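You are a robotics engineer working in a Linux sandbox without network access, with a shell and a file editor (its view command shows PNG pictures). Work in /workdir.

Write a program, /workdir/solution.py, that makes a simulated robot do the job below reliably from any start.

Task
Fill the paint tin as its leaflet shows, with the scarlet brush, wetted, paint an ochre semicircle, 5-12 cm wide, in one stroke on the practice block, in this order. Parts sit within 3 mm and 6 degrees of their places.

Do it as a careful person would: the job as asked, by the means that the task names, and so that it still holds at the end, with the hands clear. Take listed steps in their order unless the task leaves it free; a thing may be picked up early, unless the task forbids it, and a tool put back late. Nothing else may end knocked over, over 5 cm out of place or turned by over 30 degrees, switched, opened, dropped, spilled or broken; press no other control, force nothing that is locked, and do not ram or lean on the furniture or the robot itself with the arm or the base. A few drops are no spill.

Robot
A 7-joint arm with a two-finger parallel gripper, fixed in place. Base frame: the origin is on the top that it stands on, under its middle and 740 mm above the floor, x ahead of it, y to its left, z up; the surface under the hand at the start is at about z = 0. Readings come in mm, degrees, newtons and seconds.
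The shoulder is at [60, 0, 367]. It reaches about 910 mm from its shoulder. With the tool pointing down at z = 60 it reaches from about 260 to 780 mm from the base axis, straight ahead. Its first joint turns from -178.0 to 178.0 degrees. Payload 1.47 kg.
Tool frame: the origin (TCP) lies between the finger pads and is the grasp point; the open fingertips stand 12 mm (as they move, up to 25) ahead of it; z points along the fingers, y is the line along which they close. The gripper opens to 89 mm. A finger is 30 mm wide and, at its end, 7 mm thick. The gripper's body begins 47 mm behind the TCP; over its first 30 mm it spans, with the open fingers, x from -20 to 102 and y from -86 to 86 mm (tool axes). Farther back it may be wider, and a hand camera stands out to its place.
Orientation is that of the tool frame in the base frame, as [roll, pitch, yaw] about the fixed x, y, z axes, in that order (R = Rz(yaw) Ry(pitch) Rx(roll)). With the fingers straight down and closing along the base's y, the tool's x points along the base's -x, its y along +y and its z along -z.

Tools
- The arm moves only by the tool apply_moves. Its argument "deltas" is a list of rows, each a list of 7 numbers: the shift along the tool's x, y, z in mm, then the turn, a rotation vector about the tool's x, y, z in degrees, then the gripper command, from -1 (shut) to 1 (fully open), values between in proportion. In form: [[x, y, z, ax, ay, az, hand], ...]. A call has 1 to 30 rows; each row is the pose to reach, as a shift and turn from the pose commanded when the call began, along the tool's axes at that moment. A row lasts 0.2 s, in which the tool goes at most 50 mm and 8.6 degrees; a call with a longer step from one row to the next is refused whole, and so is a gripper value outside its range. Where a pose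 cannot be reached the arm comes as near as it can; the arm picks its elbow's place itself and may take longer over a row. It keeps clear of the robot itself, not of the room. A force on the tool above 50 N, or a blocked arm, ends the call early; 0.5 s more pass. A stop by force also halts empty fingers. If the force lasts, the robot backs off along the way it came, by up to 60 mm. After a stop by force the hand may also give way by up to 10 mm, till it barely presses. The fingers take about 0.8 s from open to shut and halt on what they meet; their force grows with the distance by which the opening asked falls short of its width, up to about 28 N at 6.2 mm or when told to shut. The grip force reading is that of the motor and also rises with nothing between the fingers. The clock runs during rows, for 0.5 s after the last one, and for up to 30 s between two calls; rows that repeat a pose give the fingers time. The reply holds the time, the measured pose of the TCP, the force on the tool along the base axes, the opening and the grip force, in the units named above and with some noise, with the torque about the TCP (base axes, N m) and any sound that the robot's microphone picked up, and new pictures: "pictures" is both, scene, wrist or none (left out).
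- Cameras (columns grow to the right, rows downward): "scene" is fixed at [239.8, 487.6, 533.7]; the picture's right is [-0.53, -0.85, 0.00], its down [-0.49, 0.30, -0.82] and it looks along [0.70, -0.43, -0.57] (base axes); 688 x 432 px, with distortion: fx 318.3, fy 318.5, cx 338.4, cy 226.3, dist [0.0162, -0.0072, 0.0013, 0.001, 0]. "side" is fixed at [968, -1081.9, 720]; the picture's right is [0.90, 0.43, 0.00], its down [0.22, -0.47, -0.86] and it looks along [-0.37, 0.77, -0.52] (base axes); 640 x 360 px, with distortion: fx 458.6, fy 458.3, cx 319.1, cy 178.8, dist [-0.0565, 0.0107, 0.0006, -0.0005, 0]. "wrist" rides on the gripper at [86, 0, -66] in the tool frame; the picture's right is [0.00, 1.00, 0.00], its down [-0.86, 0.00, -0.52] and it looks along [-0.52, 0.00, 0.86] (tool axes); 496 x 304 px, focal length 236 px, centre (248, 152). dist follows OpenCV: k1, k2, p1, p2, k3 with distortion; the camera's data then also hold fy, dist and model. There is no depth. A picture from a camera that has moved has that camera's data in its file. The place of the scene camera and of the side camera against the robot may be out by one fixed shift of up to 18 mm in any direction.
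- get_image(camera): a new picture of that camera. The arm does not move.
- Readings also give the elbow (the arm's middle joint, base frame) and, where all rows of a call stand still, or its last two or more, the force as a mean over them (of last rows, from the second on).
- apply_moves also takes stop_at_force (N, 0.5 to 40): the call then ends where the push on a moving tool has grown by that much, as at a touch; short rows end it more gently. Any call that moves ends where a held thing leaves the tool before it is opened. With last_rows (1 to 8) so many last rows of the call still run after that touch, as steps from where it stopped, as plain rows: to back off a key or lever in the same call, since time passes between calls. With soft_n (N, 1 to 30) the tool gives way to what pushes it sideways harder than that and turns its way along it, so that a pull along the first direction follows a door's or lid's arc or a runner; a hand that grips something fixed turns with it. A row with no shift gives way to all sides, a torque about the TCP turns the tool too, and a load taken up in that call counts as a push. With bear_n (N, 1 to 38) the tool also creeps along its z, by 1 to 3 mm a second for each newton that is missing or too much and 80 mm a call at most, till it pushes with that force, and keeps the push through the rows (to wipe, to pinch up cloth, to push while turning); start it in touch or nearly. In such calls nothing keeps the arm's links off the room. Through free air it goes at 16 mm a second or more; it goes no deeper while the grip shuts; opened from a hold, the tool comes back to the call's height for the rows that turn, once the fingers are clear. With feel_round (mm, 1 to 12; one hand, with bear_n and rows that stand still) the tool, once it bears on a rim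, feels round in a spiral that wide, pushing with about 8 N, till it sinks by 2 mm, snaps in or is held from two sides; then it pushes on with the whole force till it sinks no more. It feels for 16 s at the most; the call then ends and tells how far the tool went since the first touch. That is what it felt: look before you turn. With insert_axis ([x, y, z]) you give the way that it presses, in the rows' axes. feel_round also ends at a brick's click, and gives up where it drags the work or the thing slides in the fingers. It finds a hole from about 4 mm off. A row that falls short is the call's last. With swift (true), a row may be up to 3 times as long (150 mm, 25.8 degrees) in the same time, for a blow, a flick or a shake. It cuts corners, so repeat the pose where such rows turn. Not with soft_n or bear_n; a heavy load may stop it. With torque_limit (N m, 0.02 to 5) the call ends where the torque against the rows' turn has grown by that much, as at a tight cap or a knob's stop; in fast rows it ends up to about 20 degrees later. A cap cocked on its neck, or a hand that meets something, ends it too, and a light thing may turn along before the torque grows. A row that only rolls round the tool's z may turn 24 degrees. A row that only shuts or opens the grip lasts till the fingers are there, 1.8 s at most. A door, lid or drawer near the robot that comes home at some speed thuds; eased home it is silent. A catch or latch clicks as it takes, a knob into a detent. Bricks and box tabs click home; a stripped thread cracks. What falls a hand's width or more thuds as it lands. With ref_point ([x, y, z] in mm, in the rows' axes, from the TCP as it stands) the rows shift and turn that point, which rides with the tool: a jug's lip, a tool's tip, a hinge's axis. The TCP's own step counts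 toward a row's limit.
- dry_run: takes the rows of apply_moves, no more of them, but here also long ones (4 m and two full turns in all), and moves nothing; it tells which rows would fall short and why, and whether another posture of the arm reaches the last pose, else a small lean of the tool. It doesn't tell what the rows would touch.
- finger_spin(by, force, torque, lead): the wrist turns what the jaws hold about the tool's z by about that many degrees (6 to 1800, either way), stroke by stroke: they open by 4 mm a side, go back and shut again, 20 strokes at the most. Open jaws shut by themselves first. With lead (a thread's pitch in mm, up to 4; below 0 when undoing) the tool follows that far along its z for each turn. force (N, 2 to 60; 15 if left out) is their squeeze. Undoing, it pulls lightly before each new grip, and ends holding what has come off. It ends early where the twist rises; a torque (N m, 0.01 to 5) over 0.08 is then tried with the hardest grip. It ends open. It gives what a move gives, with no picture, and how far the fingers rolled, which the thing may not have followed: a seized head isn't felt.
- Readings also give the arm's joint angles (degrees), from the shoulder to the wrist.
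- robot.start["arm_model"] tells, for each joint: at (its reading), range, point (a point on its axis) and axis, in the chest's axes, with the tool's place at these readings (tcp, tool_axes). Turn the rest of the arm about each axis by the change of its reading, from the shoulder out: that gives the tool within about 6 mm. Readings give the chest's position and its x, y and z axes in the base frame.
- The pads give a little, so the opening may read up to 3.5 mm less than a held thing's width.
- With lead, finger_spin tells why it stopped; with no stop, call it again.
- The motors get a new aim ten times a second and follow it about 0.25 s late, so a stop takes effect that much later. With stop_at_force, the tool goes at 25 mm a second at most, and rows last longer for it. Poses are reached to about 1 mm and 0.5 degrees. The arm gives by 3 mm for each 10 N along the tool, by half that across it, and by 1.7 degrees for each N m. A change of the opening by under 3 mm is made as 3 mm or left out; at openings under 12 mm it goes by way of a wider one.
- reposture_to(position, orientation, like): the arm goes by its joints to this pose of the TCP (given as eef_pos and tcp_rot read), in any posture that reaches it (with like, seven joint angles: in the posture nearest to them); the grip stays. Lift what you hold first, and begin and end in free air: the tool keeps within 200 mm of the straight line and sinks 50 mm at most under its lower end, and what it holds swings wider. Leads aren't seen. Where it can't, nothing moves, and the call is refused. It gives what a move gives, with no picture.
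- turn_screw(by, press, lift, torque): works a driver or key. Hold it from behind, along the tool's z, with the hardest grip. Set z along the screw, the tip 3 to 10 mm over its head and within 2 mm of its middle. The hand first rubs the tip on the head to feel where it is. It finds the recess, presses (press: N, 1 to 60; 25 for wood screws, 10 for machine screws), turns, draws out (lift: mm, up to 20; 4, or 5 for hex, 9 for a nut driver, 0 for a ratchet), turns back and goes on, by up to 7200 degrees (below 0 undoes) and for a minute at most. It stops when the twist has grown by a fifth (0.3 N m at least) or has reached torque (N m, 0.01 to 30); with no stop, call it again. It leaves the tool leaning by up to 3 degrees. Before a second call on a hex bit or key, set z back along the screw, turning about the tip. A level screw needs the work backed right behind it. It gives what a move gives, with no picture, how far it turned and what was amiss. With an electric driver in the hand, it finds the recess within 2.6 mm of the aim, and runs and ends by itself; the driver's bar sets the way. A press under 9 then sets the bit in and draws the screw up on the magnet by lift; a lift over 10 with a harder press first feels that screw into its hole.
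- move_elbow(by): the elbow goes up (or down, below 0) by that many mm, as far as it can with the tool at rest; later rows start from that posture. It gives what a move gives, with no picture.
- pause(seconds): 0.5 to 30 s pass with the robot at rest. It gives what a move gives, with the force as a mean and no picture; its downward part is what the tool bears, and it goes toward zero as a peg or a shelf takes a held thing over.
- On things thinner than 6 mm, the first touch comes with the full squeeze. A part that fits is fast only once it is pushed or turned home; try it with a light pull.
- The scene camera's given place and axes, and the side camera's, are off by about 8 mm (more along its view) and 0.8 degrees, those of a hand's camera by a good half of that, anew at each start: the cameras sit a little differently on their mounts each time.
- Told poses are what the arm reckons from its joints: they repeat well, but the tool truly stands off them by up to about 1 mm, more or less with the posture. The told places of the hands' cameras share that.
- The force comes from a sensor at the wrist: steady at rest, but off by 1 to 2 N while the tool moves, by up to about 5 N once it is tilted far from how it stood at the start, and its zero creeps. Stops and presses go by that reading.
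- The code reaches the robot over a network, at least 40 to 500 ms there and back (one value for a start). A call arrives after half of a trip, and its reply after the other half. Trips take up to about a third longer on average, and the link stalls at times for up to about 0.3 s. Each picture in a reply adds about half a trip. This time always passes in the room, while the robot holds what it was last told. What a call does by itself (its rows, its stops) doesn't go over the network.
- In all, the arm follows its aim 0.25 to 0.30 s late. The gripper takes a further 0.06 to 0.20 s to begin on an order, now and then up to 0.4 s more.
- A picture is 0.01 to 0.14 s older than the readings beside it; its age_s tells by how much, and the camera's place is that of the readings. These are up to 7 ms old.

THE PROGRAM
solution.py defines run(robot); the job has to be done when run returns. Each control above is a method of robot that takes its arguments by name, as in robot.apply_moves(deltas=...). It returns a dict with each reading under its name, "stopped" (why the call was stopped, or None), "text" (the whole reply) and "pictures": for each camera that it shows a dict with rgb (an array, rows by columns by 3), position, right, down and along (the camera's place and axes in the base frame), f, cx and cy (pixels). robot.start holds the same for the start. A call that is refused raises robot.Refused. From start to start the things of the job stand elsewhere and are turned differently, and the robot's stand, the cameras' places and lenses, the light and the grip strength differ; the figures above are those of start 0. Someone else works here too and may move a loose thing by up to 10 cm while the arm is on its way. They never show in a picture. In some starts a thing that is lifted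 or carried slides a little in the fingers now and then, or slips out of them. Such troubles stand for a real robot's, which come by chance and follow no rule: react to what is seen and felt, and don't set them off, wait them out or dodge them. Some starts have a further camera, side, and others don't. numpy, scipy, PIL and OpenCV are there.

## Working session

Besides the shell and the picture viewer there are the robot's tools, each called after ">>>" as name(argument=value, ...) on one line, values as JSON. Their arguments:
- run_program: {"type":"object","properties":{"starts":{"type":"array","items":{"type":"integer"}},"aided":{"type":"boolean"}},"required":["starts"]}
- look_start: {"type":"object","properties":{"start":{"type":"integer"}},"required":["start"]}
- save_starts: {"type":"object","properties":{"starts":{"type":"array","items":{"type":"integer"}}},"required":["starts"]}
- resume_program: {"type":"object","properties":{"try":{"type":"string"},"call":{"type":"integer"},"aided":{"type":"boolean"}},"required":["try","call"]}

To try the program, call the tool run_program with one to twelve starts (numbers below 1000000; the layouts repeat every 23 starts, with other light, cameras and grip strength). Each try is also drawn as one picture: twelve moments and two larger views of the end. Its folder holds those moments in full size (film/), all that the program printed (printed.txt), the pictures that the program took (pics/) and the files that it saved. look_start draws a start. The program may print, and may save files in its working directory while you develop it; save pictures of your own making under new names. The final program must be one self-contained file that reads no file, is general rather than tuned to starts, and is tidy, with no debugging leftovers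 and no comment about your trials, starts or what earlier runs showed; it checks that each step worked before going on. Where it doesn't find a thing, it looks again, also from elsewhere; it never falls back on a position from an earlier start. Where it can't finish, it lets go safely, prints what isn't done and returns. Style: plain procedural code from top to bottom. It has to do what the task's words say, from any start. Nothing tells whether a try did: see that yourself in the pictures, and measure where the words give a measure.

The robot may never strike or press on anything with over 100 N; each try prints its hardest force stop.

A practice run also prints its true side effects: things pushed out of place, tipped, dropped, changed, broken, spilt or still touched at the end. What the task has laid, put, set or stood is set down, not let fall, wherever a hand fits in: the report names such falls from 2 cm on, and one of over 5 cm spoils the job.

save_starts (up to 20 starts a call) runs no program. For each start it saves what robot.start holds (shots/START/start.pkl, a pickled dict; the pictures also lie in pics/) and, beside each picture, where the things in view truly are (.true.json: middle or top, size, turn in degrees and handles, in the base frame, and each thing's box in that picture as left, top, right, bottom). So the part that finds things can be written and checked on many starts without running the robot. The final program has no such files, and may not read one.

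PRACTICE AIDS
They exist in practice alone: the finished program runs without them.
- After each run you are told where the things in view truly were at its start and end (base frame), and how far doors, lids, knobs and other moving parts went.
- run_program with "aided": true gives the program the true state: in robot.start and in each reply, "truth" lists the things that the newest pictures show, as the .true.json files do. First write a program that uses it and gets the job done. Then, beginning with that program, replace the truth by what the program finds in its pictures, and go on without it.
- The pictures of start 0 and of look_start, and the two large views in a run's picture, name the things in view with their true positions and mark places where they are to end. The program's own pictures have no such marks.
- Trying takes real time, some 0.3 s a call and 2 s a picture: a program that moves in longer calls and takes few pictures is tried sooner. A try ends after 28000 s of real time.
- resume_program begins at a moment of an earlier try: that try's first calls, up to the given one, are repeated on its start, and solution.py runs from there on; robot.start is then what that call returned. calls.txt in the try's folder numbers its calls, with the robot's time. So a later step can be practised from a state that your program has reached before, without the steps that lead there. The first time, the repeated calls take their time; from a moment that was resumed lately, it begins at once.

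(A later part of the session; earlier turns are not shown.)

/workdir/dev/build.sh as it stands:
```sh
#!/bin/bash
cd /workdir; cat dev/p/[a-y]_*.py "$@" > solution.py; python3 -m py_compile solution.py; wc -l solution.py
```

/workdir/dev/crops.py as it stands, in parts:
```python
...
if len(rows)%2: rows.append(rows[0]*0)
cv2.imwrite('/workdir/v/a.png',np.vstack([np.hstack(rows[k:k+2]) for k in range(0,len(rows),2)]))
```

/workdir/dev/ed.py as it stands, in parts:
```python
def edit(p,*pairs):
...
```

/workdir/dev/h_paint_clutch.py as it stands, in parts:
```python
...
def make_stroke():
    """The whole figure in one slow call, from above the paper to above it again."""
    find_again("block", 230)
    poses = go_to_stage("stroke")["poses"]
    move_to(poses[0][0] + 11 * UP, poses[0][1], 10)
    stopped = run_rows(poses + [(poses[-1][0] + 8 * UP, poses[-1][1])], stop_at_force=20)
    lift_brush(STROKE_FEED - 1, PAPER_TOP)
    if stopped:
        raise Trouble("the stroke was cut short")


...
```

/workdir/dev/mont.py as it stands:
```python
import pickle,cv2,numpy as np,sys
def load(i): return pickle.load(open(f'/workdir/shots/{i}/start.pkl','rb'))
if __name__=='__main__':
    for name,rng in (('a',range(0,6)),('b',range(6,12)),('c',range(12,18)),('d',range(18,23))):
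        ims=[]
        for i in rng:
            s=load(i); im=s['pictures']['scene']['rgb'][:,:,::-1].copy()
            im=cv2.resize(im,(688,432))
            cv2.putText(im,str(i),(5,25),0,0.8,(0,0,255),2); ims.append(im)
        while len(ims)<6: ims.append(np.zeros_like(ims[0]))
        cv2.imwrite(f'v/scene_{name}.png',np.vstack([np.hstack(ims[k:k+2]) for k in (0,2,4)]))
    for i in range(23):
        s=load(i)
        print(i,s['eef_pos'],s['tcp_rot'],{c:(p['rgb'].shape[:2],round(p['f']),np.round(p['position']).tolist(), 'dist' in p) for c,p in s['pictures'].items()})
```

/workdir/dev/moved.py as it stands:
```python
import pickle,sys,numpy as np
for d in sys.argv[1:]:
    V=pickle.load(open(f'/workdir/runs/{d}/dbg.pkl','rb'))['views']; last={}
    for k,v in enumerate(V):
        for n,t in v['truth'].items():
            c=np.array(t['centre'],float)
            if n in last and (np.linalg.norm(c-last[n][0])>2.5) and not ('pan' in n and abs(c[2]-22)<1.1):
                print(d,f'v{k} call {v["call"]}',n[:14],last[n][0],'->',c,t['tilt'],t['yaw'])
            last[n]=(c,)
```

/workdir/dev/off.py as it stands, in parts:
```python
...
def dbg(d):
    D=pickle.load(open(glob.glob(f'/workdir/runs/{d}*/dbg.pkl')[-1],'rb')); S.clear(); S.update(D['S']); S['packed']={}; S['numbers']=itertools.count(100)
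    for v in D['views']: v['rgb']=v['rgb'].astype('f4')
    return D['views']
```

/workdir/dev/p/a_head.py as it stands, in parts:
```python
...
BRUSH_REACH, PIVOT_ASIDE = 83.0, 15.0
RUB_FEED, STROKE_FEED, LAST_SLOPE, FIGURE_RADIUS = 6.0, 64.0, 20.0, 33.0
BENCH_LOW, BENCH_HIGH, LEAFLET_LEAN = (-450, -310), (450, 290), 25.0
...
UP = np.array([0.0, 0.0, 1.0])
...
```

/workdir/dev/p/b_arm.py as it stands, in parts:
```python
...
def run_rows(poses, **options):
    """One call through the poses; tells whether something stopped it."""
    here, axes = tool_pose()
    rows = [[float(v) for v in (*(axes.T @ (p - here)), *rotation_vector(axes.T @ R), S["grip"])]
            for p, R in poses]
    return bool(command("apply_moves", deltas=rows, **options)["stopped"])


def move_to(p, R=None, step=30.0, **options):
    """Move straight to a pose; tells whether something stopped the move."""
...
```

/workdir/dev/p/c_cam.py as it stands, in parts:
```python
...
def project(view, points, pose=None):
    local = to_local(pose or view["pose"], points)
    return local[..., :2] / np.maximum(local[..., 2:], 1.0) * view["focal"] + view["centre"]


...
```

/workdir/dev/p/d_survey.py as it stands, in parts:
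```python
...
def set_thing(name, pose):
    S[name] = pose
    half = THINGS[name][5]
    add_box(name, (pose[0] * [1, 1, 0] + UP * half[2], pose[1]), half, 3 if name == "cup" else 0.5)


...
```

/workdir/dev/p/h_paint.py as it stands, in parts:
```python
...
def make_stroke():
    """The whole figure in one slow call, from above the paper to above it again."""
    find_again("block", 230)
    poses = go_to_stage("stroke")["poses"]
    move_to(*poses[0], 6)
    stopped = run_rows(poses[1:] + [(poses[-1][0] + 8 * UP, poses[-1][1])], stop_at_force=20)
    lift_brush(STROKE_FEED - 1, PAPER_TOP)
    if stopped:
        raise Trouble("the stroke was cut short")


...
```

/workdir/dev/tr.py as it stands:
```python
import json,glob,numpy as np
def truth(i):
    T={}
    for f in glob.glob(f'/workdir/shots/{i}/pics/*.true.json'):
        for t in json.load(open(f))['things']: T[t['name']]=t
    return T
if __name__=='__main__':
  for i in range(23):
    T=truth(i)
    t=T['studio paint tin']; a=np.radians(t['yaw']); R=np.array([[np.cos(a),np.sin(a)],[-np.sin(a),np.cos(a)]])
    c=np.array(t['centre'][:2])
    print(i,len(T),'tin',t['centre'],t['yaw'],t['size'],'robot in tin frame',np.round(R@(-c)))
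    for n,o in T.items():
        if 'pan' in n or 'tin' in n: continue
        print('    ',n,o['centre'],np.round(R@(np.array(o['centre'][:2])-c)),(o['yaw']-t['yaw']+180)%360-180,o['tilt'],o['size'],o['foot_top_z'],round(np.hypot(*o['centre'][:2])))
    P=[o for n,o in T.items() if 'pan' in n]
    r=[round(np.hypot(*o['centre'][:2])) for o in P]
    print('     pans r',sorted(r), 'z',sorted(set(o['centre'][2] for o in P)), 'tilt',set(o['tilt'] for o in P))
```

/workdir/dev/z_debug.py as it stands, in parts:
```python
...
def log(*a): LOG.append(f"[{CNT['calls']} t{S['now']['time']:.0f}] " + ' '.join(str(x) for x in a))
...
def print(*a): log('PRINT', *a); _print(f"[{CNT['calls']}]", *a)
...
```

```bash
cd /workdir && cat > /tmp/e1.py <<'E'
exec(open('/workdir/dev/ed.py').read())
edit('a_head.py',('64.0, 20.0, 33.0','64.0, 20.0, 35.0'))
edit('h_paint.py',
('''    move_to(*poses[0], 6)
    stopped = run_rows(poses[1:] + [(poses[-1][0] + 8 * UP, poses[-1][1])], stop_at_force=20)''','''    stopped = run_rows(poses + [(poses[-1][0] + 8 * UP, poses[-1][1])], stop_at_force=20)'''))
edit('d_survey.py',('half, 3 if name == "cup" else 0.5)','half, 0.5 if name == "block" else 3)'))
E
python3 /tmp/e1.py; dev/build.sh dev/z_debug.py
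(python3 dev/t17.py 0 1 3 4 6 9 12 18 20 > /tmp/a.txt 2>&1 &  timeout 500 python3 dev/t14.py 18 2 4 6 12 14 16 20 22 1 3 5 > /tmp/b.txt 2>&1; wait); cut -c1-200 /tmp/a.txt; cut -c1-260 /tmp/b.txt
```

```text
2095 solution.py
0 21 hold [180.0, -19.0, 13.0] j4 65 | steep [ 100. -145.] | dip y-95 s50 c4 | rub y-15 s40 c1 | stroke y-75 s45 c16 | room 18 step 7.0 35 | ret 21 of -24.0
1 16 hold [180.0, -22.0, 13.0] j4 58 | steep [ 100. -145.] | dip y-80 s50 c6 | rub y-20 s40 c1 | stroke y-80 s45 c14 | room 18 step 7.0 36 | ret 21 of -24.0
3 24 hold [180.0, 0.0, 13.0] j4 167 | steep [ -40. -145.] | dip y90 s50 c4 | rub y110 s40 c1 | stroke y50 s45 c23 | room 18 step 7.0 35 | ret 21 of -24.0
4 24 hold [180.0, 0.0, 13.0] j4 165 | steep [  20. -145.] | dip y91 s50 c4 | rub y111 s40 c1 | stroke y31 s45 c18 | room 19 step 7.0 35 | ret 21 of -24.0
6 23 hold [180.0, 0.0, 13.0] j4 162 | steep [320. 175.] | dip y-6 s50 c6 | rub y-26 s40 c1 | stroke y54 s45 c23 | room 18 step 7.0 35 | ret 21 of -24.0
9 23 hold [180.0, 0.0, 13.0] j4 170 | steep [ -60. -145.] | dip y90 s50 c6 | rub y110 s40 c1 | stroke y50 s40 c47 | room 15 step 8.0 36 | ret 21 of -24.0
12 17 hold [180.0, -22.0, 13.0] j4 59 | steep [ 100. -145.] | dip y-175 s50 c4 | rub y-155 s40 c0 | stroke y-75 s45 c16 | room 18 step 7.0 35 | ret 21 of -24.0
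18 11 hold [180.0, -22.0, 13.0] j4 46 | steep [ 100. -145.] | dip y-180 s50 c3 | rub y-140 s40 c0 | stroke y-60 s45 c19 | room 18 step 7.0 35 | ret 21 of -24.0
20 25 hold [180.0, 0.0, 13.0] j4 164 | steep [280. 175.] | dip y95 s50 c5 | rub y95 s40 c2 | stroke y35 s45 c21 | room 19 step 7.0 35 | ret 21 of -24.0
18 13 87 1:t0 g[180, -40, 0, -8, -1] l-40 c10 | 4:t90 g[0, 60, 0, -8, 1] l20 c11 | 9:t0 g[90, 0, 0, 0, 4] l0 c3 | 10:t0 g[270, -10, 0, 0, 1] l-10 c4
2 27 104 0:t0 g[0, 0, 0, -16, 4] l0 c7 | 1:t0 g[270, -10, 0, 4, 1] l-10 c5 | 2:t28 g[90, 50, 0, 4, -3] l35 c7 | 4:t0 g[180, -20, 0, -8, 2] l-20 c6 | 5:t29 g[270, -10, 0, 0, 1] l-10 c4 | 7:t0 g[90, -10, 0, 4, 1] l-10 c5 | 9:t90 g[0, 60, 0, -8, 1] l20 c13 | 10:t
4 17 110 0:t0 g[90, 30, 0, 8, 1] l30 c8 | 5:t0 g[270, 40, 0, 8, -1] l40 c11 | 6:t0 g[270, 20, 0, 4, 0] l20 c6 | 7:t90 g[0, 90, -12, 8, 3] l50 c19 | 10:t27 g[90, -10, 0, 0, 1] l-10 c4
6 8 87 1:t90 g[180, -40, 0, 8, 4] l-10 c10 | 3:t0 g[0, 10, 0, 4, 2] l10 c5 | 6:t0 g[270, 10, 0, 0, 1] l10 c4
12 11 81 5:t90 g[0, 60, 0, 0, 0] l30 c9 | 7:t0 g[270, -10, 0, 0, 1] l-10 c6 | 9:t0 g[90, -20, 0, -4, 0] l-20 c6
14 24 110 1:t0 g[0, 30, 0, 8, 1] l30 c7 | 2:t90 g[180, -120, 0, -4, 2] l-30 c38 | 3:t0 g[0, 20, 0, 8, 2] l20 c6 | 4:t90 g[0, 60, 0, -8, 1] l20 c12 | 6:t0 g[180, 30, 0, 8, 1] l30 c8 | 10:t0 g[270, -10, 0, 0, 1] l-10 c4
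16 2 80 1:t180 g[0, -130, 0, 8, -3] l-30 c46
20 23 117 1:t30 g[270, 0, 0, 0, 4] l0 c4 | 3:t0 g[0, -30, 0, -8, 1] l-30 c8 | 4:t0 g[270, 20, 0, 4, 0] l20 c5 | 8:t44 g[270, 10, -12, 0, 1] l10 c12 | 9:t90 g[0, 90, 0, 8, 5] l50 c10 | 10:t90 g[180, -60, 0, 8, 1] l-20 c14 | 11:t34 g[0, -50, 0, 0, -1] l-20 c13
22 28 88 0:t0 g[270, 0, 0, -4, 4] l0 c3 | 1:t0 g[90, 0, 0, -4, 4] l0 c5 | 2:t0 g[180, 40, 0, 12, 2] l40 c11 | 4:t90 g[0, 80, 0, 12, 3] l50 c9 | 9:t0 g[90, -10, 0, 0, 1] l-10 c4 | 10:NONE
1 25 86 1:t0 g[90, -20, 0, -4, 0] l-20 c8 | 4:t0 g[180, -30, 0, -8, 1] l-30 c8 | 9:t45 g[90, -70, 24, -8, 5] l-40 c20 | 10:t27 g[90, -10, 0, 0, 1] l-10 c4
3 15 94 1:t23 g[90, 10, 0, 0, 1] l10 c4 | 3:t0 g[180, 20, 0, 8, 2] l20 c6 | 6:t0 g[90, 10, 0, -4, 1] l10 c6 | 7:t0 g[180, 20, 0, 8, 2] l20 c6 | 11:t46 g[270, -60, 0, -8, 4] l-45 c8
5 24 117 0:t0 g[180, -20, 0, -8, 2] l-20 c6 | 1:t0 g[90, 10, 0, 0, 1] l10 c3 | 2:t46 g[90, 80, 0, 12, 6] l50 c12 | 3:t0 g[90, 30, 0, 8, 1] l30 c8 | 6:t0 g[0, 20, 0, 8, 2] l20 c6 | 7:t0 g[0, 0, 0, 4, 4] l0 c4 | 8:t27 g[90, 10, 0, 0, 1] l10 c4 | 10:t32 g[90, -10
```

```bash
cd /workdir && dev/build.sh dev/z_debug.py && cat > dev/rev.py <<'E'
# review: python3 dev/rev.py 031  -> troubles per start, blocks tiled in v/a.png
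import sys,glob,cv2,numpy as np,re
ims=[]
for d in sorted(sum((glob.glob(f'/workdir/runs/{a}_start*') for a in sys.argv[1:]),[])):
    L=open(d+'/log.txt').read().splitlines(); print('==',d.split('/')[-1],L[-1][:80])
    for l in L:
        if re.search('STOPPED|SOUND|stage stroke|painted|brush grip|searched',l) or ('TROUBLE' in l and 'travel' not in l): print('  ',l[:150])
    im=cv2.imread(d+'/blk.png')
    im=np.zeros((251,341,3),'u1') if im is None else im[::-1].copy()
    cv2.putText(im,d.split('_')[-1],(4,16),0,.55,(255,0,0)); ims.append(im)
while len(ims)%3: ims.append(ims[0]*0)
cv2.imwrite('/workdir/v/a.png',np.vstack([np.hstack(ims[i:i+3]) for i in range(0,len(ims),3)]))
E
```

```text
2095 solution.py
```

>>> run_program(starts=[25,29,26,28,39,23], aided=true)

```text
start 25: the program ran to its end; ended at 1203 s after 520 calls; force stops 0; side effects: none; picture: runs/031_start25/film.png
truly, at the start (base frame, mm): studio paint tin middle [490.0, 230.0, 17.0], turned 0.0 degrees; lemon yellow whole pan middle [389.0, 127.0, 6.0], turned 126.0 degrees; yellow ochre whole pan middle [165.0, 206.0, 18.0], turned 116.0 degrees; orange whole pan middle [450.0, 475.0, 13.0], turned -22.0 degrees; cadmium red whole pan middle [193.0, 417.0, 18.0], turned 153.0 degrees; rose whole pan middle [169.0, 153.0, 18.0], turned -171.0 degrees; violet whole pan middle [568.0, 135.0, 13.0], turned 155.0 degrees; cobalt blue whole pan middle [245.0, 424.0, 18.0], turned -46.0 degrees; turquoise whole pan middle [119.0, 257.0, 18.0], turned -43.0 degrees; sap green whole pan middle [236.0, 217.0, 18.0], turned 142.0 degrees; burnt umber whole pan middle [297.0, 122.0, 10.0], turned 122.0 degrees; lamp black whole pan middle [235.0, 134.0, 13.0], turned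 141.0 degrees; chinese white whole pan middle [367.0, 345.0, 18.0], turned -120.0 degrees; travel brush tube middle [290.0, 380.0, 24.0], turned 0.0 degrees; scarlet brush middle [765.0, 320.0, 27.0], turned 180.0 degrees; practice block middle [695.0, 220.0, 16.0], turned 0.0 degrees
truly, at the end (base frame, mm): studio paint tin middle [490.0, 230.0, 17.0], turned 0.0 degrees; lemon yellow whole pan middle [431.0, 265.0, 22.0], turned -180.0 degrees; yellow ochre whole pan middle [455.0, 266.0, 22.0], turned -1.0 degrees; orange whole pan middle [479.0, 266.0, 22.0], turned -180.0 degrees; cadmium red whole pan middle [502.0, 265.0, 22.0], turned 0.0 degrees; rose whole pan middle [527.0, 266.0, 22.0], turned -180.0 degrees; violet whole pan middle [550.0, 266.0, 22.0], turned -179.0 degrees; cobalt blue whole pan middle [431.0, 219.0, 22.0], turned 180.0 degrees; turquoise whole pan middle [455.0, 219.0, 22.0], turned 0.0 degrees; sap green whole pan middle [479.0, 220.0, 22.0], turned -180.0 degrees; burnt umber whole pan middle [502.0, 220.0, 22.0], turned 0.0 degrees; lamp black whole pan middle [526.0, 219.0, 22.0], turned 0.0 degrees; chinese white whole pan middle [550.0, 220.0, 22.0], turned 180.0 degrees; travel brush tube middle [490.0, 184.0, 20.0], turned 0.0 degrees; scarlet brush middle [765.0, 319.0, 27.0], turned 179.0 degrees; practice block middle [695.0, 220.0, 16.0], turned 0.0 degrees
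[136] Trying again: the fingers met something on the way down
[519] The tin is filled and the semicircle is painted.
real 1020 cpu 96 calls 520 looks 115

start 29: the program ran to its end; ended at 953 s after 434 calls; force stops 0; side effects: none; picture: runs/031_start29/film.png
truly, at the start (base frame, mm): studio paint tin middle [429.0, 81.0, 17.0], turned -134.0 degrees; lemon yellow whole pan middle [584.0, 229.0, 18.0], turned 117.0 degrees; yellow ochre whole pan middle [404.0, 208.0, 10.0], turned -54.0 degrees; orange whole pan middle [667.0, 13.0, 18.0], turned -162.0 degrees; cadmium red whole pan middle [766.0, 237.0, 18.0], turned 23.0 degrees; rose whole pan middle [565.0, 276.0, 18.0], turned 74.0 degrees; violet whole pan middle [391.0, 416.0, 6.0], turned -81.0 degrees; cobalt blue whole pan middle [762.0, 127.0, 18.0], turned 119.0 degrees; turquoise whole pan middle [460.0, 274.0, 6.0], turned -47.0 degrees; sap green whole pan middle [522.0, 191.0, 18.0], turned -131.0 degrees; burnt umber whole pan middle [642.0, 351.0, 18.0], turned 94.0 degrees; lamp black whole pan middle [585.0, 323.0, 18.0], turned 103.0 degrees; chinese white whole pan middle [645.0, 138.0, 18.0], turned 146.0 degrees; travel brush tube middle [677.0, 120.0, 24.0], turned -134.0 degrees; scarlet brush middle [303.0, -179.0, 27.0], turned 46.0 degrees; practice block middle [280.0, -59.0, 16.0], turned -134.0 degrees
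truly, at the end (base frame, mm): studio paint tin middle [429.0, 81.0, 17.0], turned -134.0 degrees; lemon yellow whole pan middle [497.0, 99.0, 22.0], turned 46.0 degrees; yellow ochre whole pan middle [480.0, 82.0, 22.0], turned -134.0 degrees; orange whole pan middle [464.0, 65.0, 22.0], turned -134.0 degrees; cadmium red whole pan middle [448.0, 48.0, 22.0], turned -134.0 degrees; rose whole pan middle [431.0, 31.0, 22.0], turned 46.0 degrees; violet whole pan middle [414.0, 13.0, 22.0], turned -133.0 degrees; cobalt blue whole pan middle [464.0, 131.0, 22.0], turned 46.0 degrees; turquoise whole pan middle [447.0, 113.0, 22.0], turned -134.0 degrees; sap green whole pan middle [430.0, 97.0, 22.0], turned -134.0 degrees; burnt umber whole pan middle [413.0, 80.0, 22.0], turned -134.0 degrees; lamp black whole pan middle [397.0, 62.0, 22.0], turned 46.0 degrees; chinese white whole pan middle [381.0, 45.0, 22.0], turned 46.0 degrees; travel brush tube middle [396.0, 113.0, 21.0], turned -134.0 degrees; scarlet brush middle [302.0, -179.0, 27.0], turned 47.0 degrees; practice block middle [280.0, -59.0, 16.0], turned -134.0 degrees
[433] The tin is filled and the semicircle is painted.
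real 823 cpu 72 calls 434 looks 93

start 26: the program ran to its end; ended at 1054 s after 505 calls; force stops 0; side effects: none; picture: runs/031_start26/film.png
truly, at the start (base frame, mm): studio paint tin middle [230.0, 360.0, 17.0], turned -90.0 degrees; lemon yellow whole pan middle [247.0, 553.0, 18.0], turned 79.0 degrees; yellow ochre whole pan middle [129.0, 636.0, 11.0], turned 50.0 degrees; orange whole pan middle [454.0, 579.0, 18.0], turned 126.0 degrees; cadmium red whole pan middle [281.0, 724.0, 18.0], turned -98.0 degrees; rose whole pan middle [63.0, 560.0, 6.0], turned 177.0 degrees; violet whole pan middle [200.0, 514.0, 18.0], turned 165.0 degrees; cobalt blue whole pan middle [331.0, 706.0, 18.0], turned 2.0 degrees; turquoise whole pan middle [222.0, 743.0, 18.0], turned -116.0 degrees; sap green whole pan middle [150.0, 493.0, 18.0], turned -147.0 degrees; burnt umber whole pan middle [200.0, 678.0, 18.0], turned 47.0 degrees; lamp black whole pan middle [127.0, 692.0, 6.0], turned 170.0 degrees; chinese white whole pan middle [469.0, 382.0, 16.0], turned -119.0 degrees; travel brush tube middle [380.0, 560.0, 24.0], turned -90.0 degrees; scarlet brush middle [320.0, 85.0, 27.0], turned 90.0 degrees; practice block middle [220.0, 155.0, 16.0], turned -90.0 degrees
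truly, at the end (base frame, mm): studio paint tin middle [230.0, 360.0, 17.0], turned -90.0 degrees; lemon yellow whole pan middle [267.0, 419.0, 22.0], turned 90.0 degrees; yellow ochre whole pan middle [266.0, 396.0, 22.0], turned -90.0 degrees; orange whole pan middle [266.0, 372.0, 22.0], turned 90.0 degrees; cadmium red whole pan middle [266.0, 348.0, 22.0], turned 90.0 degrees; rose whole pan middle [266.0, 324.0, 22.0], turned 90.0 degrees; violet whole pan middle [267.0, 301.0, 22.0], turned 90.0 degrees; cobalt blue whole pan middle [220.0, 419.0, 22.0], turned -90.0 degrees; turquoise whole pan middle [221.0, 395.0, 22.0], turned -90.0 degrees; sap green whole pan middle [221.0, 372.0, 22.0], turned -90.0 degrees; burnt umber whole pan middle [221.0, 348.0, 22.0], turned 90.0 degrees; lamp black whole pan middle [221.0, 324.0, 22.0], turned 90.0 degrees; chinese white whole pan middle [220.0, 301.0, 22.0], turned 90.0 degrees; travel brush tube middle [184.0, 361.0, 21.0], turned -90.0 degrees; scarlet brush middle [320.0, 85.0, 27.0], turned 90.0 degrees; practice block middle [220.0, 155.0, 16.0], turned -90.0 degrees
[382] Trying again: the fingers met something on the way down
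[504] The tin is filled and the semicircle is painted.
real 934 cpu 87 calls 505 looks 113

start 28: the program ran to its end; ended at 996 s after 542 calls; force stops 0; side effects: none; picture: runs/031_start28/film.png
truly, at the start (base frame, mm): studio paint tin middle [230.0, 360.0, 17.0], turned -90.0 degrees; lemon yellow whole pan middle [251.0, 739.0, 18.0], turned 38.0 degrees; yellow ochre whole pan middle [154.0, 731.0, 18.0], turned 0.0 degrees; orange whole pan middle [469.0, 553.0, 16.0], turned -110.0 degrees; cadmium red whole pan middle [377.0, 730.0, 18.0], turned -1.0 degrees; rose whole pan middle [242.0, 632.0, 18.0], turned -14.0 degrees; violet whole pan middle [259.0, 516.0, 18.0], turned -14.0 degrees; cobalt blue whole pan middle [330.0, 724.0, 18.0], turned 67.0 degrees; turquoise whole pan middle [131.0, 684.0, 6.0], turned 175.0 degrees; sap green whole pan middle [129.0, 611.0, 12.0], turned 66.0 degrees; burnt umber whole pan middle [104.0, 542.0, 6.0], turned -125.0 degrees; lamp black whole pan middle [135.0, 415.0, 13.0], turned -83.0 degrees; chinese white whole pan middle [405.0, 475.0, 18.0], turned -86.0 degrees; travel brush tube middle [380.0, 560.0, 24.0], turned -90.0 degrees; scarlet brush middle [320.0, 85.0, 27.0], turned 90.0 degrees; practice block middle [220.0, 155.0, 16.0], turned -90.0 degrees
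truly, at the end (base frame, mm): studio paint tin middle [230.0, 359.0, 17.0], turned -90.0 degrees; lemon yellow whole pan middle [266.0, 419.0, 22.0], turned -90.0 degrees; yellow ochre whole pan middle [265.0, 396.0, 22.0], turned -90.0 degrees; orange whole pan middle [265.0, 371.0, 22.0], turned -90.0 degrees; cadmium red whole pan middle [265.0, 348.0, 22.0], turned -90.0 degrees; rose whole pan middle [266.0, 324.0, 22.0], turned -90.0 degrees; violet whole pan middle [266.0, 300.0, 22.0], turned -89.0 degrees; cobalt blue whole pan middle [220.0, 419.0, 22.0], turned 91.0 degrees; turquoise whole pan middle [220.0, 395.0, 22.0], turned -90.0 degrees; sap green whole pan middle [220.0, 371.0, 22.0], turned 91.0 degrees; burnt umber whole pan middle [220.0, 348.0, 22.0], turned 90.0 degrees; lamp black whole pan middle [220.0, 323.0, 22.0], turned -90.0 degrees; chinese white whole pan middle [220.0, 300.0, 22.0], turned -90.0 degrees; travel brush tube middle [184.0, 359.0, 20.0], turned -90.0 degrees; scarlet brush middle [320.0, 84.0, 27.0], turned 91.0 degrees; practice block middle [220.0, 155.0, 16.0], turned -90.0 degrees
[287] Trying again: the pan did not show as it was
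[541] The tin is filled and the semicircle is painted.
real 885 cpu 91 calls 542 looks 113

start 39: the program ran to its end; ended at 931 s after 505 calls; force stops 0; side effects: none; picture: runs/031_start39/film.png
truly, at the start (base frame, mm): studio paint tin middle [230.0, 310.0, 17.0], turned -90.0 degrees; lemon yellow whole pan middle [256.0, 654.0, 18.0], turned 124.0 degrees; yellow ochre whole pan middle [117.0, 274.0, 6.0], turned 175.0 degrees; orange whole pan middle [454.0, 400.0, 18.0], turned 172.0 degrees; cadmium red whole pan middle [412.0, 589.0, 18.0], turned 127.0 degrees; rose whole pan middle [203.0, 460.0, 18.0], turned -7.0 degrees; violet whole pan middle [49.0, 567.0, 6.0], turned -6.0 degrees; cobalt blue whole pan middle [264.0, 421.0, 18.0], turned 97.0 degrees; turquoise whole pan middle [251.0, 610.0, 18.0], turned -96.0 degrees; sap green whole pan middle [197.0, 659.0, 18.0], turned 136.0 degrees; burnt umber whole pan middle [158.0, 504.0, 18.0], turned -78.0 degrees; lamp black whole pan middle [96.0, 585.0, 6.0], turned 129.0 degrees; chinese white whole pan middle [446.0, 498.0, 18.0], turned -20.0 degrees; travel brush tube middle [381.0, 510.0, 24.0], turned -90.0 degrees; scarlet brush middle [320.0, 35.0, 27.0], turned 90.0 degrees; practice block middle [220.0, 105.0, 16.0], turned -90.0 degrees
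truly, at the end (base frame, mm): studio paint tin middle [229.0, 310.0, 17.0], turned -90.0 degrees; lemon yellow whole pan middle [265.0, 369.0, 22.0], turned 90.0 degrees; yellow ochre whole pan middle [265.0, 345.0, 22.0], turned -90.0 degrees; orange whole pan middle [265.0, 322.0, 22.0], turned 90.0 degrees; cadmium red whole pan middle [265.0, 298.0, 22.0], turned -90.0 degrees; rose whole pan middle [265.0, 274.0, 22.0], turned -90.0 degrees; violet whole pan middle [265.0, 250.0, 22.0], turned -90.0 degrees; cobalt blue whole pan middle [219.0, 369.0, 22.0], turned -90.0 degrees; turquoise whole pan middle [219.0, 345.0, 22.0], turned -90.0 degrees; sap green whole pan middle [219.0, 322.0, 22.0], turned -90.0 degrees; burnt umber whole pan middle [219.0, 297.0, 22.0], turned 90.0 degrees; lamp black whole pan middle [219.0, 273.0, 22.0], turned 90.0 degrees; chinese white whole pan middle [219.0, 250.0, 22.0], turned 90.0 degrees; travel brush tube middle [183.0, 310.0, 21.0], turned -90.0 degrees; scarlet brush middle [319.0, 36.0, 27.0], turned 89.0 degrees; practice block middle [220.0, 105.0, 16.0], turned -90.0 degrees
[177] Trying again: something stopped the arm on its way
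[352] Trying again: the pan did not show as it was
[504] The tin is filled and the semicircle is painted.
real 823 cpu 76 calls 505 looks 112

start 23: the program ran to its end; ended at 1119 s after 511 calls; force stops 0; side effects: none; picture: runs/031_start23/film.png
truly, at the start (base frame, mm): studio paint tin middle [501.0, -149.0, 17.0], turned -45.0 degrees; lemon yellow whole pan middle [238.0, 6.0, 18.0], turned -120.0 degrees; yellow ochre whole pan middle [226.0, 84.0, 18.0], turned 141.0 degrees; orange whole pan middle [423.0, 45.0, 18.0], turned -73.0 degrees; cadmium red whole pan middle [348.0, 174.0, 18.0], turned 84.0 degrees; rose whole pan middle [233.0, -52.0, 6.0], turned 75.0 degrees; violet whole pan middle [253.0, -119.0, 6.0], turned -110.0 degrees; cobalt blue whole pan middle [371.0, 127.0, 18.0], turned -123.0 degrees; turquoise whole pan middle [346.0, -29.0, 18.0], turned -84.0 degrees; sap green whole pan middle [408.0, -73.0, 18.0], turned -130.0 degrees; burnt umber whole pan middle [418.0, -207.0, 6.0], turned 23.0 degrees; lamp black whole pan middle [482.0, -267.0, 6.0], turned -143.0 degrees; chinese white whole pan middle [644.0, 14.0, 18.0], turned 107.0 degrees; travel brush tube middle [468.0, 99.0, 24.0], turned -45.0 degrees; scarlet brush middle [759.0, -281.0, 27.0], turned 135.0 degrees; practice block middle [638.0, -302.0, 16.0], turned -45.0 degrees
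truly, at the end (base frame, mm): studio paint tin middle [501.0, -149.0, 17.0], turned -45.0 degrees; lemon yellow whole pan middle [485.0, -81.0, 22.0], turned -46.0 degrees; yellow ochre whole pan middle [502.0, -98.0, 22.0], turned -45.0 degrees; orange whole pan middle [518.0, -115.0, 22.0], turned -45.0 degrees; cadmium red whole pan middle [535.0, -133.0, 22.0], turned -46.0 degrees; rose whole pan middle [551.0, -149.0, 22.0], turned -45.0 degrees; violet whole pan middle [568.0, -166.0, 22.0], turned -45.0 degrees; cobalt blue whole pan middle [452.0, -113.0, 22.0], turned -45.0 degrees; turquoise whole pan middle [469.0, -131.0, 22.0], turned -45.0 degrees; sap green whole pan middle [486.0, -147.0, 22.0], turned -45.0 degrees; burnt umber whole pan middle [502.0, -164.0, 22.0], turned -45.0 degrees; lamp black whole pan middle [520.0, -182.0, 22.0], turned -45.0 degrees; chinese white whole pan middle [536.0, -198.0, 22.0], turned 135.0 degrees; travel brush tube middle [468.0, -181.0, 21.0], turned -45.0 degrees; scarlet brush middle [760.0, -284.0, 27.0], turned 135.0 degrees; practice block middle [638.0, -302.0, 16.0], turned -45.0 degrees
[385] Trying again: no way to grip the pan
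[395] Trying again: no way to grip the pan
[510] The tin is filled and the semicircle is painted.
real 966 cpu 98 calls 511 looks 111
```

```bash
cd /workdir; python3 dev/rev.py 031
```

```text
== 031_start23 [510 t1116] PRINT The tin is filled and the semicircle is painted.
   [456 t967] painted False v103
   [467 t1006] brush grip [180.0, -19.0, 13.2] [ -18.   65.   -4.   64.   -9.   34. -147.]
   [495 t1077] stage stroke 240 45 13 [ -38.   45.    2.   89.    7.   47. -102.] [180.0, 45.4, 13.2]
   [508 t1112] painted True v109
   [510 t1116] PRINT The tin is filled and the semicircle is painted.
== 031_start25 [519 t1200] PRINT The tin is filled and the semicircle is painted.
   [126 t306] take TROUBLE the fingers met something on the way down
   [467 t1052] painted False v107
   [478 t1088] brush grip [180.0, -22.0, 13.2] [  27.   69.   -1.   57.  -15.   35. -142.]
   [504 t1160] stage stroke 280 45 12 [  8.  46.   2.  87.   7.  47. -95.] [180.0, 45.8, 13.2]
   [517 t1196] painted True v113
   [519 t1200] PRINT The tin is filled and the semicircle is painted.
== 031_start26 [504 t1050] PRINT The tin is filled and the semicircle is painted.
   [371 t758] take TROUBLE the fingers met something on the way down
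   [453 t907] painted False v105
   [465 t950] brush grip [180.0, 0.0, 13.2] [ 18.   8.   0. 167.  -2.   5. -70.]
   [491 t1017] stage stroke 320 45 23 [  37.   -5.   -0.  168.    6.   18. -109.] [180.0, 40.8, 13.2]
   [502 t1047] painted True v111
   [504 t1050] PRINT The tin is filled and the semicircle is painted.
== 031_start28 [541 t993] PRINT The tin is filled and the semicircle is painted.
   [287 t522] check_pan TROUBLE the pan did not show as it was
   [294 t536] searched
   [489 t857] painted False v105
   [502 t900] brush grip [180.0, 0.0, 13.2] [ 15.   7.   3. 168.  -2.   6. -70.]
   [528 t962] stage stroke 320 45 23 [  37.   -5.    0.  168.   -2.   17. -101.] [180.0, 38.3, 13.2]
   [539 t990] painted True v111
   [541 t993] PRINT The tin is filled and the semicircle is painted.
== 031_start29 [433 t949] PRINT The tin is filled and the semicircle is painted.
   [381 t787] painted False v85
   [393 t837] brush grip [180.0, 0.0, 13.2] [-38.  10.   2. 162.  -1.   8. -81.]
   [420 t914] stage stroke 260 45 25 [ -21.   -6.   -0.  170.    5.   17. -106.] [180.0, 40.5, 13.2]
   [431 t946] painted True v91
   [433 t949] PRINT The tin is filled and the semicircle is painted.
== 031_start39 [504 t929] PRINT The tin is filled and the semicircle is painted.
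   [177 t331] STOPPED reposture_to the held thing left the tool; the commanded pose is now the measured one
   [200 t374] searched
   [352 t624] check_pan TROUBLE the pan did not show as it was
   [363 t643] searched
   [452 t791] painted False v104
   [463 t830] brush grip [180.0, 0.0, 13.2] [  8.   6.  -0. 170.  -2.   4. -80.]
   [491 t897] stage stroke 320 40 49 [  26.   -6.   -0.  171.   12.   17. -125.] [180.0, 37.7, 13.2]
   [502 t926] painted True v110
   [504 t929] PRINT The tin is filled and the semicircle is painted.
```

View /workdir/v/a.png

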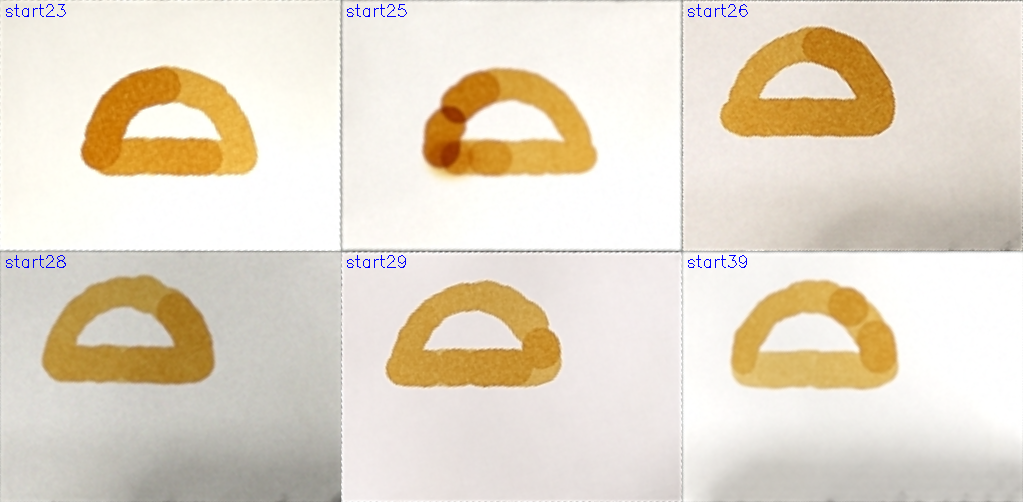

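```bash
cd /workdir; for s in 23 25 26 28 29 39; do grep -A2 "stage rub" runs/031_start$s/log.txt | grep touch; tail -12 runs/031_start$s/log.txt | grep touch; done; awk '{n=substr($1,2)+0} n>=368 && n<=412' runs/031_start23/log.txt | cut -c1-200; awk '{n=substr($1,2)+0} n>=118 && n<=150' runs/031_start25/log.txt | cut -c1-200;  awk '{n=substr($1,2)+0} n>=362 && n<=400' runs/031_start26/log.txt | cut -c1-200
```

```text
[487 t1050] touch 7.08 [-0.5, 0.0, 0.5] 9.6
[502 t1100] touch -0.53 [-0.1, 0.0, 1.9] 10.0
[496 t1130] touch 7.5 [-0.2, -0.1, 0.3] 9.6
[511 t1184] touch -0.66 [-0.1, 0.2, 1.6] 9.6
[483 t990] touch 2.03 [0.6, 1.1, 0.7] 9.6
[496 t1037] touch -1.19 [0.7, 1.5, 0.0] 9.6
[520 t937] touch -0.78 [-0.6, -0.7, 0.3] 9.6
[533 t981] touch -2.42 [-0.7, -0.1, -0.1] 9.6
[412 t886] touch 1.65 [-0.2, 0.1, -0.1] 9.5
[425 t934] touch -1.25 [-0.1, -0.1, -0.3] 9.5
[483 t873] touch -1.39 [0.5, 0.1, 0.4] 9.5
[496 t916] touch -1.21 [0.7, 0.4, -0.2] 9.5
[368 t781]   down err(tool) [-0.2 -0.3  0.3] rot [-0.4 -0.1 -0.1] 
[370 t785] took 30.0 27.6
[372 t788] tin True [ 502.2 -149.8    0.4] -45.36 v82
[374 t796]   down err(tool) [-0.8 -0.2 -3.9] rot [-0.1  0.  -0.1] stopped
[374 t796] touch -0.1 [-0.1, 0.3, 0.3] 30.0
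[377 t800] tin True [ 502.2 -149.6    0.2] -45.28 v83
[377 t800] sits 10 True [ 0.2 -0.4 -0. ] | lamp black who d[-0.3  0.   0.3] tilt 0 yaw -45.0
[377 t800] turning None 180 None
[385 t822] lettering [-0.004999999888241291, 0.02800000086426735] v87
[385 t822] examine [-15.1 216.2  17.3] v87 (None, 180, -73) | chinese white  d[-1.4  0.7  0.5] tilt 0 yaw 107.0
[385 t822] PRINT Trying again: no way to grip the pan
[387 t825] turning None 180 None
[395 t849] lettering [0.17800000309944153, -0.003000000026077032] v91
[395 t849] examine [-15.1 216.4  17.3] v91 (11, 0, 107) | chinese white  d[-1.5  0.9  0.5] tilt 0 yaw 107.0
[395 t849] PRINT Trying again: no way to grip the pan
[397 t852] turning 11 0 ([270.0, 0.0, 0.0, -4.0, 3.0], 0.0, np.float64(33.0), np.float64(2.9), array([  1.,  43.,   0., 100.,   0.,  37., -16.]))
[402 t862] check_pan 11 v92 107.0 | chinese white  d[-1.1  0.8  0.5] tilt 0 yaw 107.0
[404 t866]   down err(tool) [ 0.4 -0.1 -0.5] rot [-0.1 -0.   0.1] 
[406 t870] took 18.8 27.5
[410 t880]   down err(tool) [ 0.8  0.9 -8.5] rot [-0.  -0.1 -0.3] stopped
[410 t880] touch 0.5 [-0.2, 0.0, 0.4] 18.8
[412 t883] aside [-139.9   75.6   11.8]
[121 t291] examine [-193.5 -107.5   14. ] v46 (None, 91, 111) | burnt umber wh d[-0.6  0.9  0.7] tilt 90 yaw 122.0
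[121 t291] bearings [-1.8  3.7  0.4  0.2  0.6 -0.1] [array([205., -10.]), array([150., 140.]), array([-199.,  151.]), array([275.,  90.])]
[121 t291] turning 0 0 ([270.0, 0.0, 0.0, -12.0, 3.8], 0.0, np.float64(26.0), np.float64(6.4), array([ 20.,  14.,  -0., 155.,  -0.,  12., -15.]))
[124 t301] check_pan 0 v47 125.6 | lemon yellow w d[-1.   1.2  0.5] tilt 0 yaw 126.0
[126 t306]   down err(tool) [ 0.5 -0.2 -9.1] rot [ 0.2 -0.1  0.1] stopped
[126 t306] take TROUBLE the fingers met something on the way down
[134 t325] examine [-100.8 -103.1    6.3] v50 (0, 0, 126) | lemon yellow w d[-1.   1.1  0.5] tilt 0 yaw 126.0
[136 t331] PRINT Trying again: the fingers met something on the way down
[138 t334] turning 0 0 ([0.0, 0.0, 0.0, -12.0, 3.8], 0.0, np.float64(37.0), np.float64(8.1), array([  19.,   15.,   -0.,  152.,   -0.,   13., -107.]))
[141 t343] check_pan 0 v52 125.8 | lemon yellow w d[-0.7  1.1  0.5] tilt 0 yaw 126.0
[143 t348]   down err(tool) [ 0.4 -0.1  0.4] rot [ 0.2 -0.1 -0. ] 
[145 t351] took 30.0 27.4
[149 t363]   down err(tool) [ 0.4  1.  -7.6] rot [ 0.2 -0.1 -0. ] stopped
[149 t363] touch -0.45 [0.1, 0.1, 0.4] 30.0
[365 t747] lettering [0.1120000034570694, 0.012000000104308128] v88
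[365 t747] examine [-139.5   75.    12. ] v88 (11, 0, 20) | chinese white  d[-0.8 -0.4  0.5] tilt 0 yaw -160.0
[369 t753] check_pan 10 v89 169.4 | lamp black who d[-0.8 -0.8  0.5] tilt 0 yaw 170.0
[371 t758]   down err(tool) [ 0.4  1.2 -5.6] rot [-0.5 -0.1 -0. ] stopped
[371 t758] take TROUBLE the fingers met something on the way down
[379 t775] examine [-331.6 -102.1    5.5] v92 (10, 0, 170) | lamp black who d[ 0.2 -0.9  0.5] tilt 0 yaw 170.0
[382 t780] PRINT Trying again: the fingers met something on the way down
[384 t783] turning 10 0 ([180.0, 0.0, 0.0, -8.0, 3.8], 0.0, np.float64(44.0), np.float64(4.2), array([85., 66.,  0., 56.,  0., 58., 95.]))
[388 t793] check_pan 10 v94 169.9 | lamp black who d[ 1.  -0.9  0.5] tilt 0 yaw 170.0
[390 t797]   down err(tool) [ 0.2  0.9 -0.2] rot [0.1 0.1 0.1] 
[392 t801] took 29.9 27.4
[396 t811]   down err(tool) [-0.6 -0.5 -8.1] rot [-0.1 -0.   0.1] stopped
[396 t811] touch 0.05 [0.5, 0.5, 0.4] 29.9
[398 t814] aside [-139.5  -25.    12. ]
[400 t817] examine [-139.5  -25.    12. ] v95 (10, 0, 125) | lamp black who d[ 0.1 -1.6  0.5] tilt 0 yaw 125.0
```

```bash
cd /workdir && grep -h -A1 lettering runs/0*/log.txt | grep -v "^--" | sed 's/00000[0-9]*//g;s/99999[0-9]*/9/g' | cut -c1-130 | paste - - | awk '{$1="";$2=""; print}' | cut -c1-170; cat > /tmp/v.py <<'E'
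exec(open('/workdir/dev/off.py').read())
V=pickle.load(open('/workdir/runs/031_start23/dbg.pkl','rb'))['views']
c=np.array([644,14,18.]); ims=[]
for k in (87,91):
    v=V[k]; u=project(v,c).astype(int); print(v['pose'][0]-c)
    ims.append(cv2.resize(v['rgb'][max(u[1]-45,0):u[1]+45,u[0]-60:u[0]+60],(480,360)))
cv2.imwrite('/workdir/v/a.png',np.hstack(ims)[:,:,::-1])
E
python3 /tmp/v.py
```

```text
  lettering [0.122, 0.0049] v25 [67 t136] examine [-187.5 216.5 14. ] v25 (11, 0, 160) | chinese white d[ 0.2 -0.7 0.5] tilt 0 yaw -20.0
  lettering [0.0719, 0.112] v30 [80 t157] examine [ 34.5 -113.5 14. ] v30 (None, 180, -5) | yellow ochre w d[ 0.6 -1.1 0.5] tilt 180 yaw 175.0
  lettering [-0.034, -0.003] v27 [78 t156] examine [-117. 180.5 14. ] v27 (None, 180, -90) | chinese white d[-0.7 0.1 0.5] tilt 0 yaw 90.0
  lettering [0.1909, 0.003] v54 [174 t357] examine [-200. 95.5 12.3] v54 (11, 0, 89) | chinese white d[-0.3 -0.3 0.5] tilt 0 yaw 89.0
  lettering [0.081, -0.007] v105 [464 t866] examine [-140.6 75.3 11.5] v105 (11, 0, 65) | chinese white d[0.6 0.7 0.5] tilt 0 yaw 65.0
  lettering [0.1239, 0.0289] v31 [86 t169] examine [-121.5 83. 14. ] v31 (11, 0, 42) | chinese white d[ 0.7 -0.8 0.5] tilt 0 yaw 42.0
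  lettering [0.1589, -0.046] v34 [98 t215] examine [-175.5 114.5 14. ] v34 (11, 0, 67) | chinese white d[-1.3 -0.7 0.5] tilt 0 yaw -114.0
  lettering [0.1459, -0.0649] v26 [79 t168] examine [-175.5 114.5 14. ] v26 (11, 0, 66) | chinese white d[-1.5 -1. 0.5] tilt 0 yaw -114.0
  lettering [0.1759, -0.0089] v25 [74 t166] examine [-208.5 66.5 14. ] v25 (11, 0, 63) | chinese white d[-0.9 -0.4 0.5] tilt 0 yaw -117.0
  lettering [0.0219, -0.0379] v68 [251 t560] examine [ -99.8 -144.8 -0.1] v68 (11, 0, 18) | lemon yellow w d[-0.8 -0.4 4.5] tilt 142 yaw 17.0
  lettering [0.17, 0.008] v73 [274 t609] examine [-199.8 95.2 11.9] v73 (11, 0, 63) | chinese white d[-12. -29.6 0.5] tilt 0 yaw -117.0
  lettering [-0.0179, 0.032] v78 [298 t662] examine [ -99.8 -144.8 -0.1] v78 (None, 180, -163) | lemon yellow w d[-0.7 -0.6 0.5] tilt 180 yaw 17.0
  lettering [0.142, -0.0379] v24 [74 t182] examine [-147. 219.5 14. ] v24 (11, 0, 168) | chinese white d[-0.1 -0.2 0.5] tilt 0 yaw -12.0
  lettering [0.063, 0.0439] v26 [82 t177] examine [-10.5 221. 14. ] v26 (None, 180, -72) | chinese white d[-1.2 0.8 0.5] tilt 0 yaw 107.0
  lettering [-0.0049, 0.028] v87 [385 t822] examine [-15.1 216.2 17.3] v87 (None, 180, -73) | chinese white d[-1.4 0.7 0.5] tilt 0 yaw 107.0
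  lettering [0.178, -0.003] v91 [395 t849] examine [-15.1 216.4 17.3] v91 (11, 0, 107) | chinese white d[-1.5 0.9 0.5] tilt 0 yaw 107.0
  lettering [0.1309, -0.029] v96 [421 t905] examine [-139.9 75.6 11.8] v96 (11, 0, 152) | chinese white d[-0.9 0.8 0.5] tilt 0 yaw 152.0
  lettering [0.111, -0.025] v26 [73 t170] examine [-123. 117.5 14. ] v26 (11, 0, 60) | chinese white d[-1.1 1. 0.5] tilt 0 yaw -120.0
  lettering [0.112, 0.012] v88 [365 t747] examine [-139.5 75. 12. ] v88 (11, 0, 20) | chinese white d[-0.8 -0.4 0.5] tilt 0 yaw -160.0
  lettering [0.123, -0.019] v25 [74 t147] examine [-114. 176. 14.] v25 (11, 0, 94) | chinese white d[ 0.8 -0.5 0.5] tilt 0 yaw -86.0
  lettering [0.1909, -0.104] v33 [94 t211] examine [-192. 117.5 14. ] v33 (11, 0, 145) | chinese white d[-1. -0.1 0.5] tilt 0 yaw 146.0
  lettering [0.1239, 0.019] v21 [58 t117] examine [-187.5 216.5 14. ] v21 (11, 0, 160) | chinese white d[ 1.2 -0.2 0.5] tilt 0 yaw -20.0
  lettering [0.048, 0.067] v27 [74 t140] examine [ 34.5 -112. 14. ] v27 (None, 180, 175) | yellow ochre w d[ 1.2 -0.2 0.5] tilt 180 yaw 175.0
[-23.89 103.41 114.51]
[-23.51 103.61 114.19]
```

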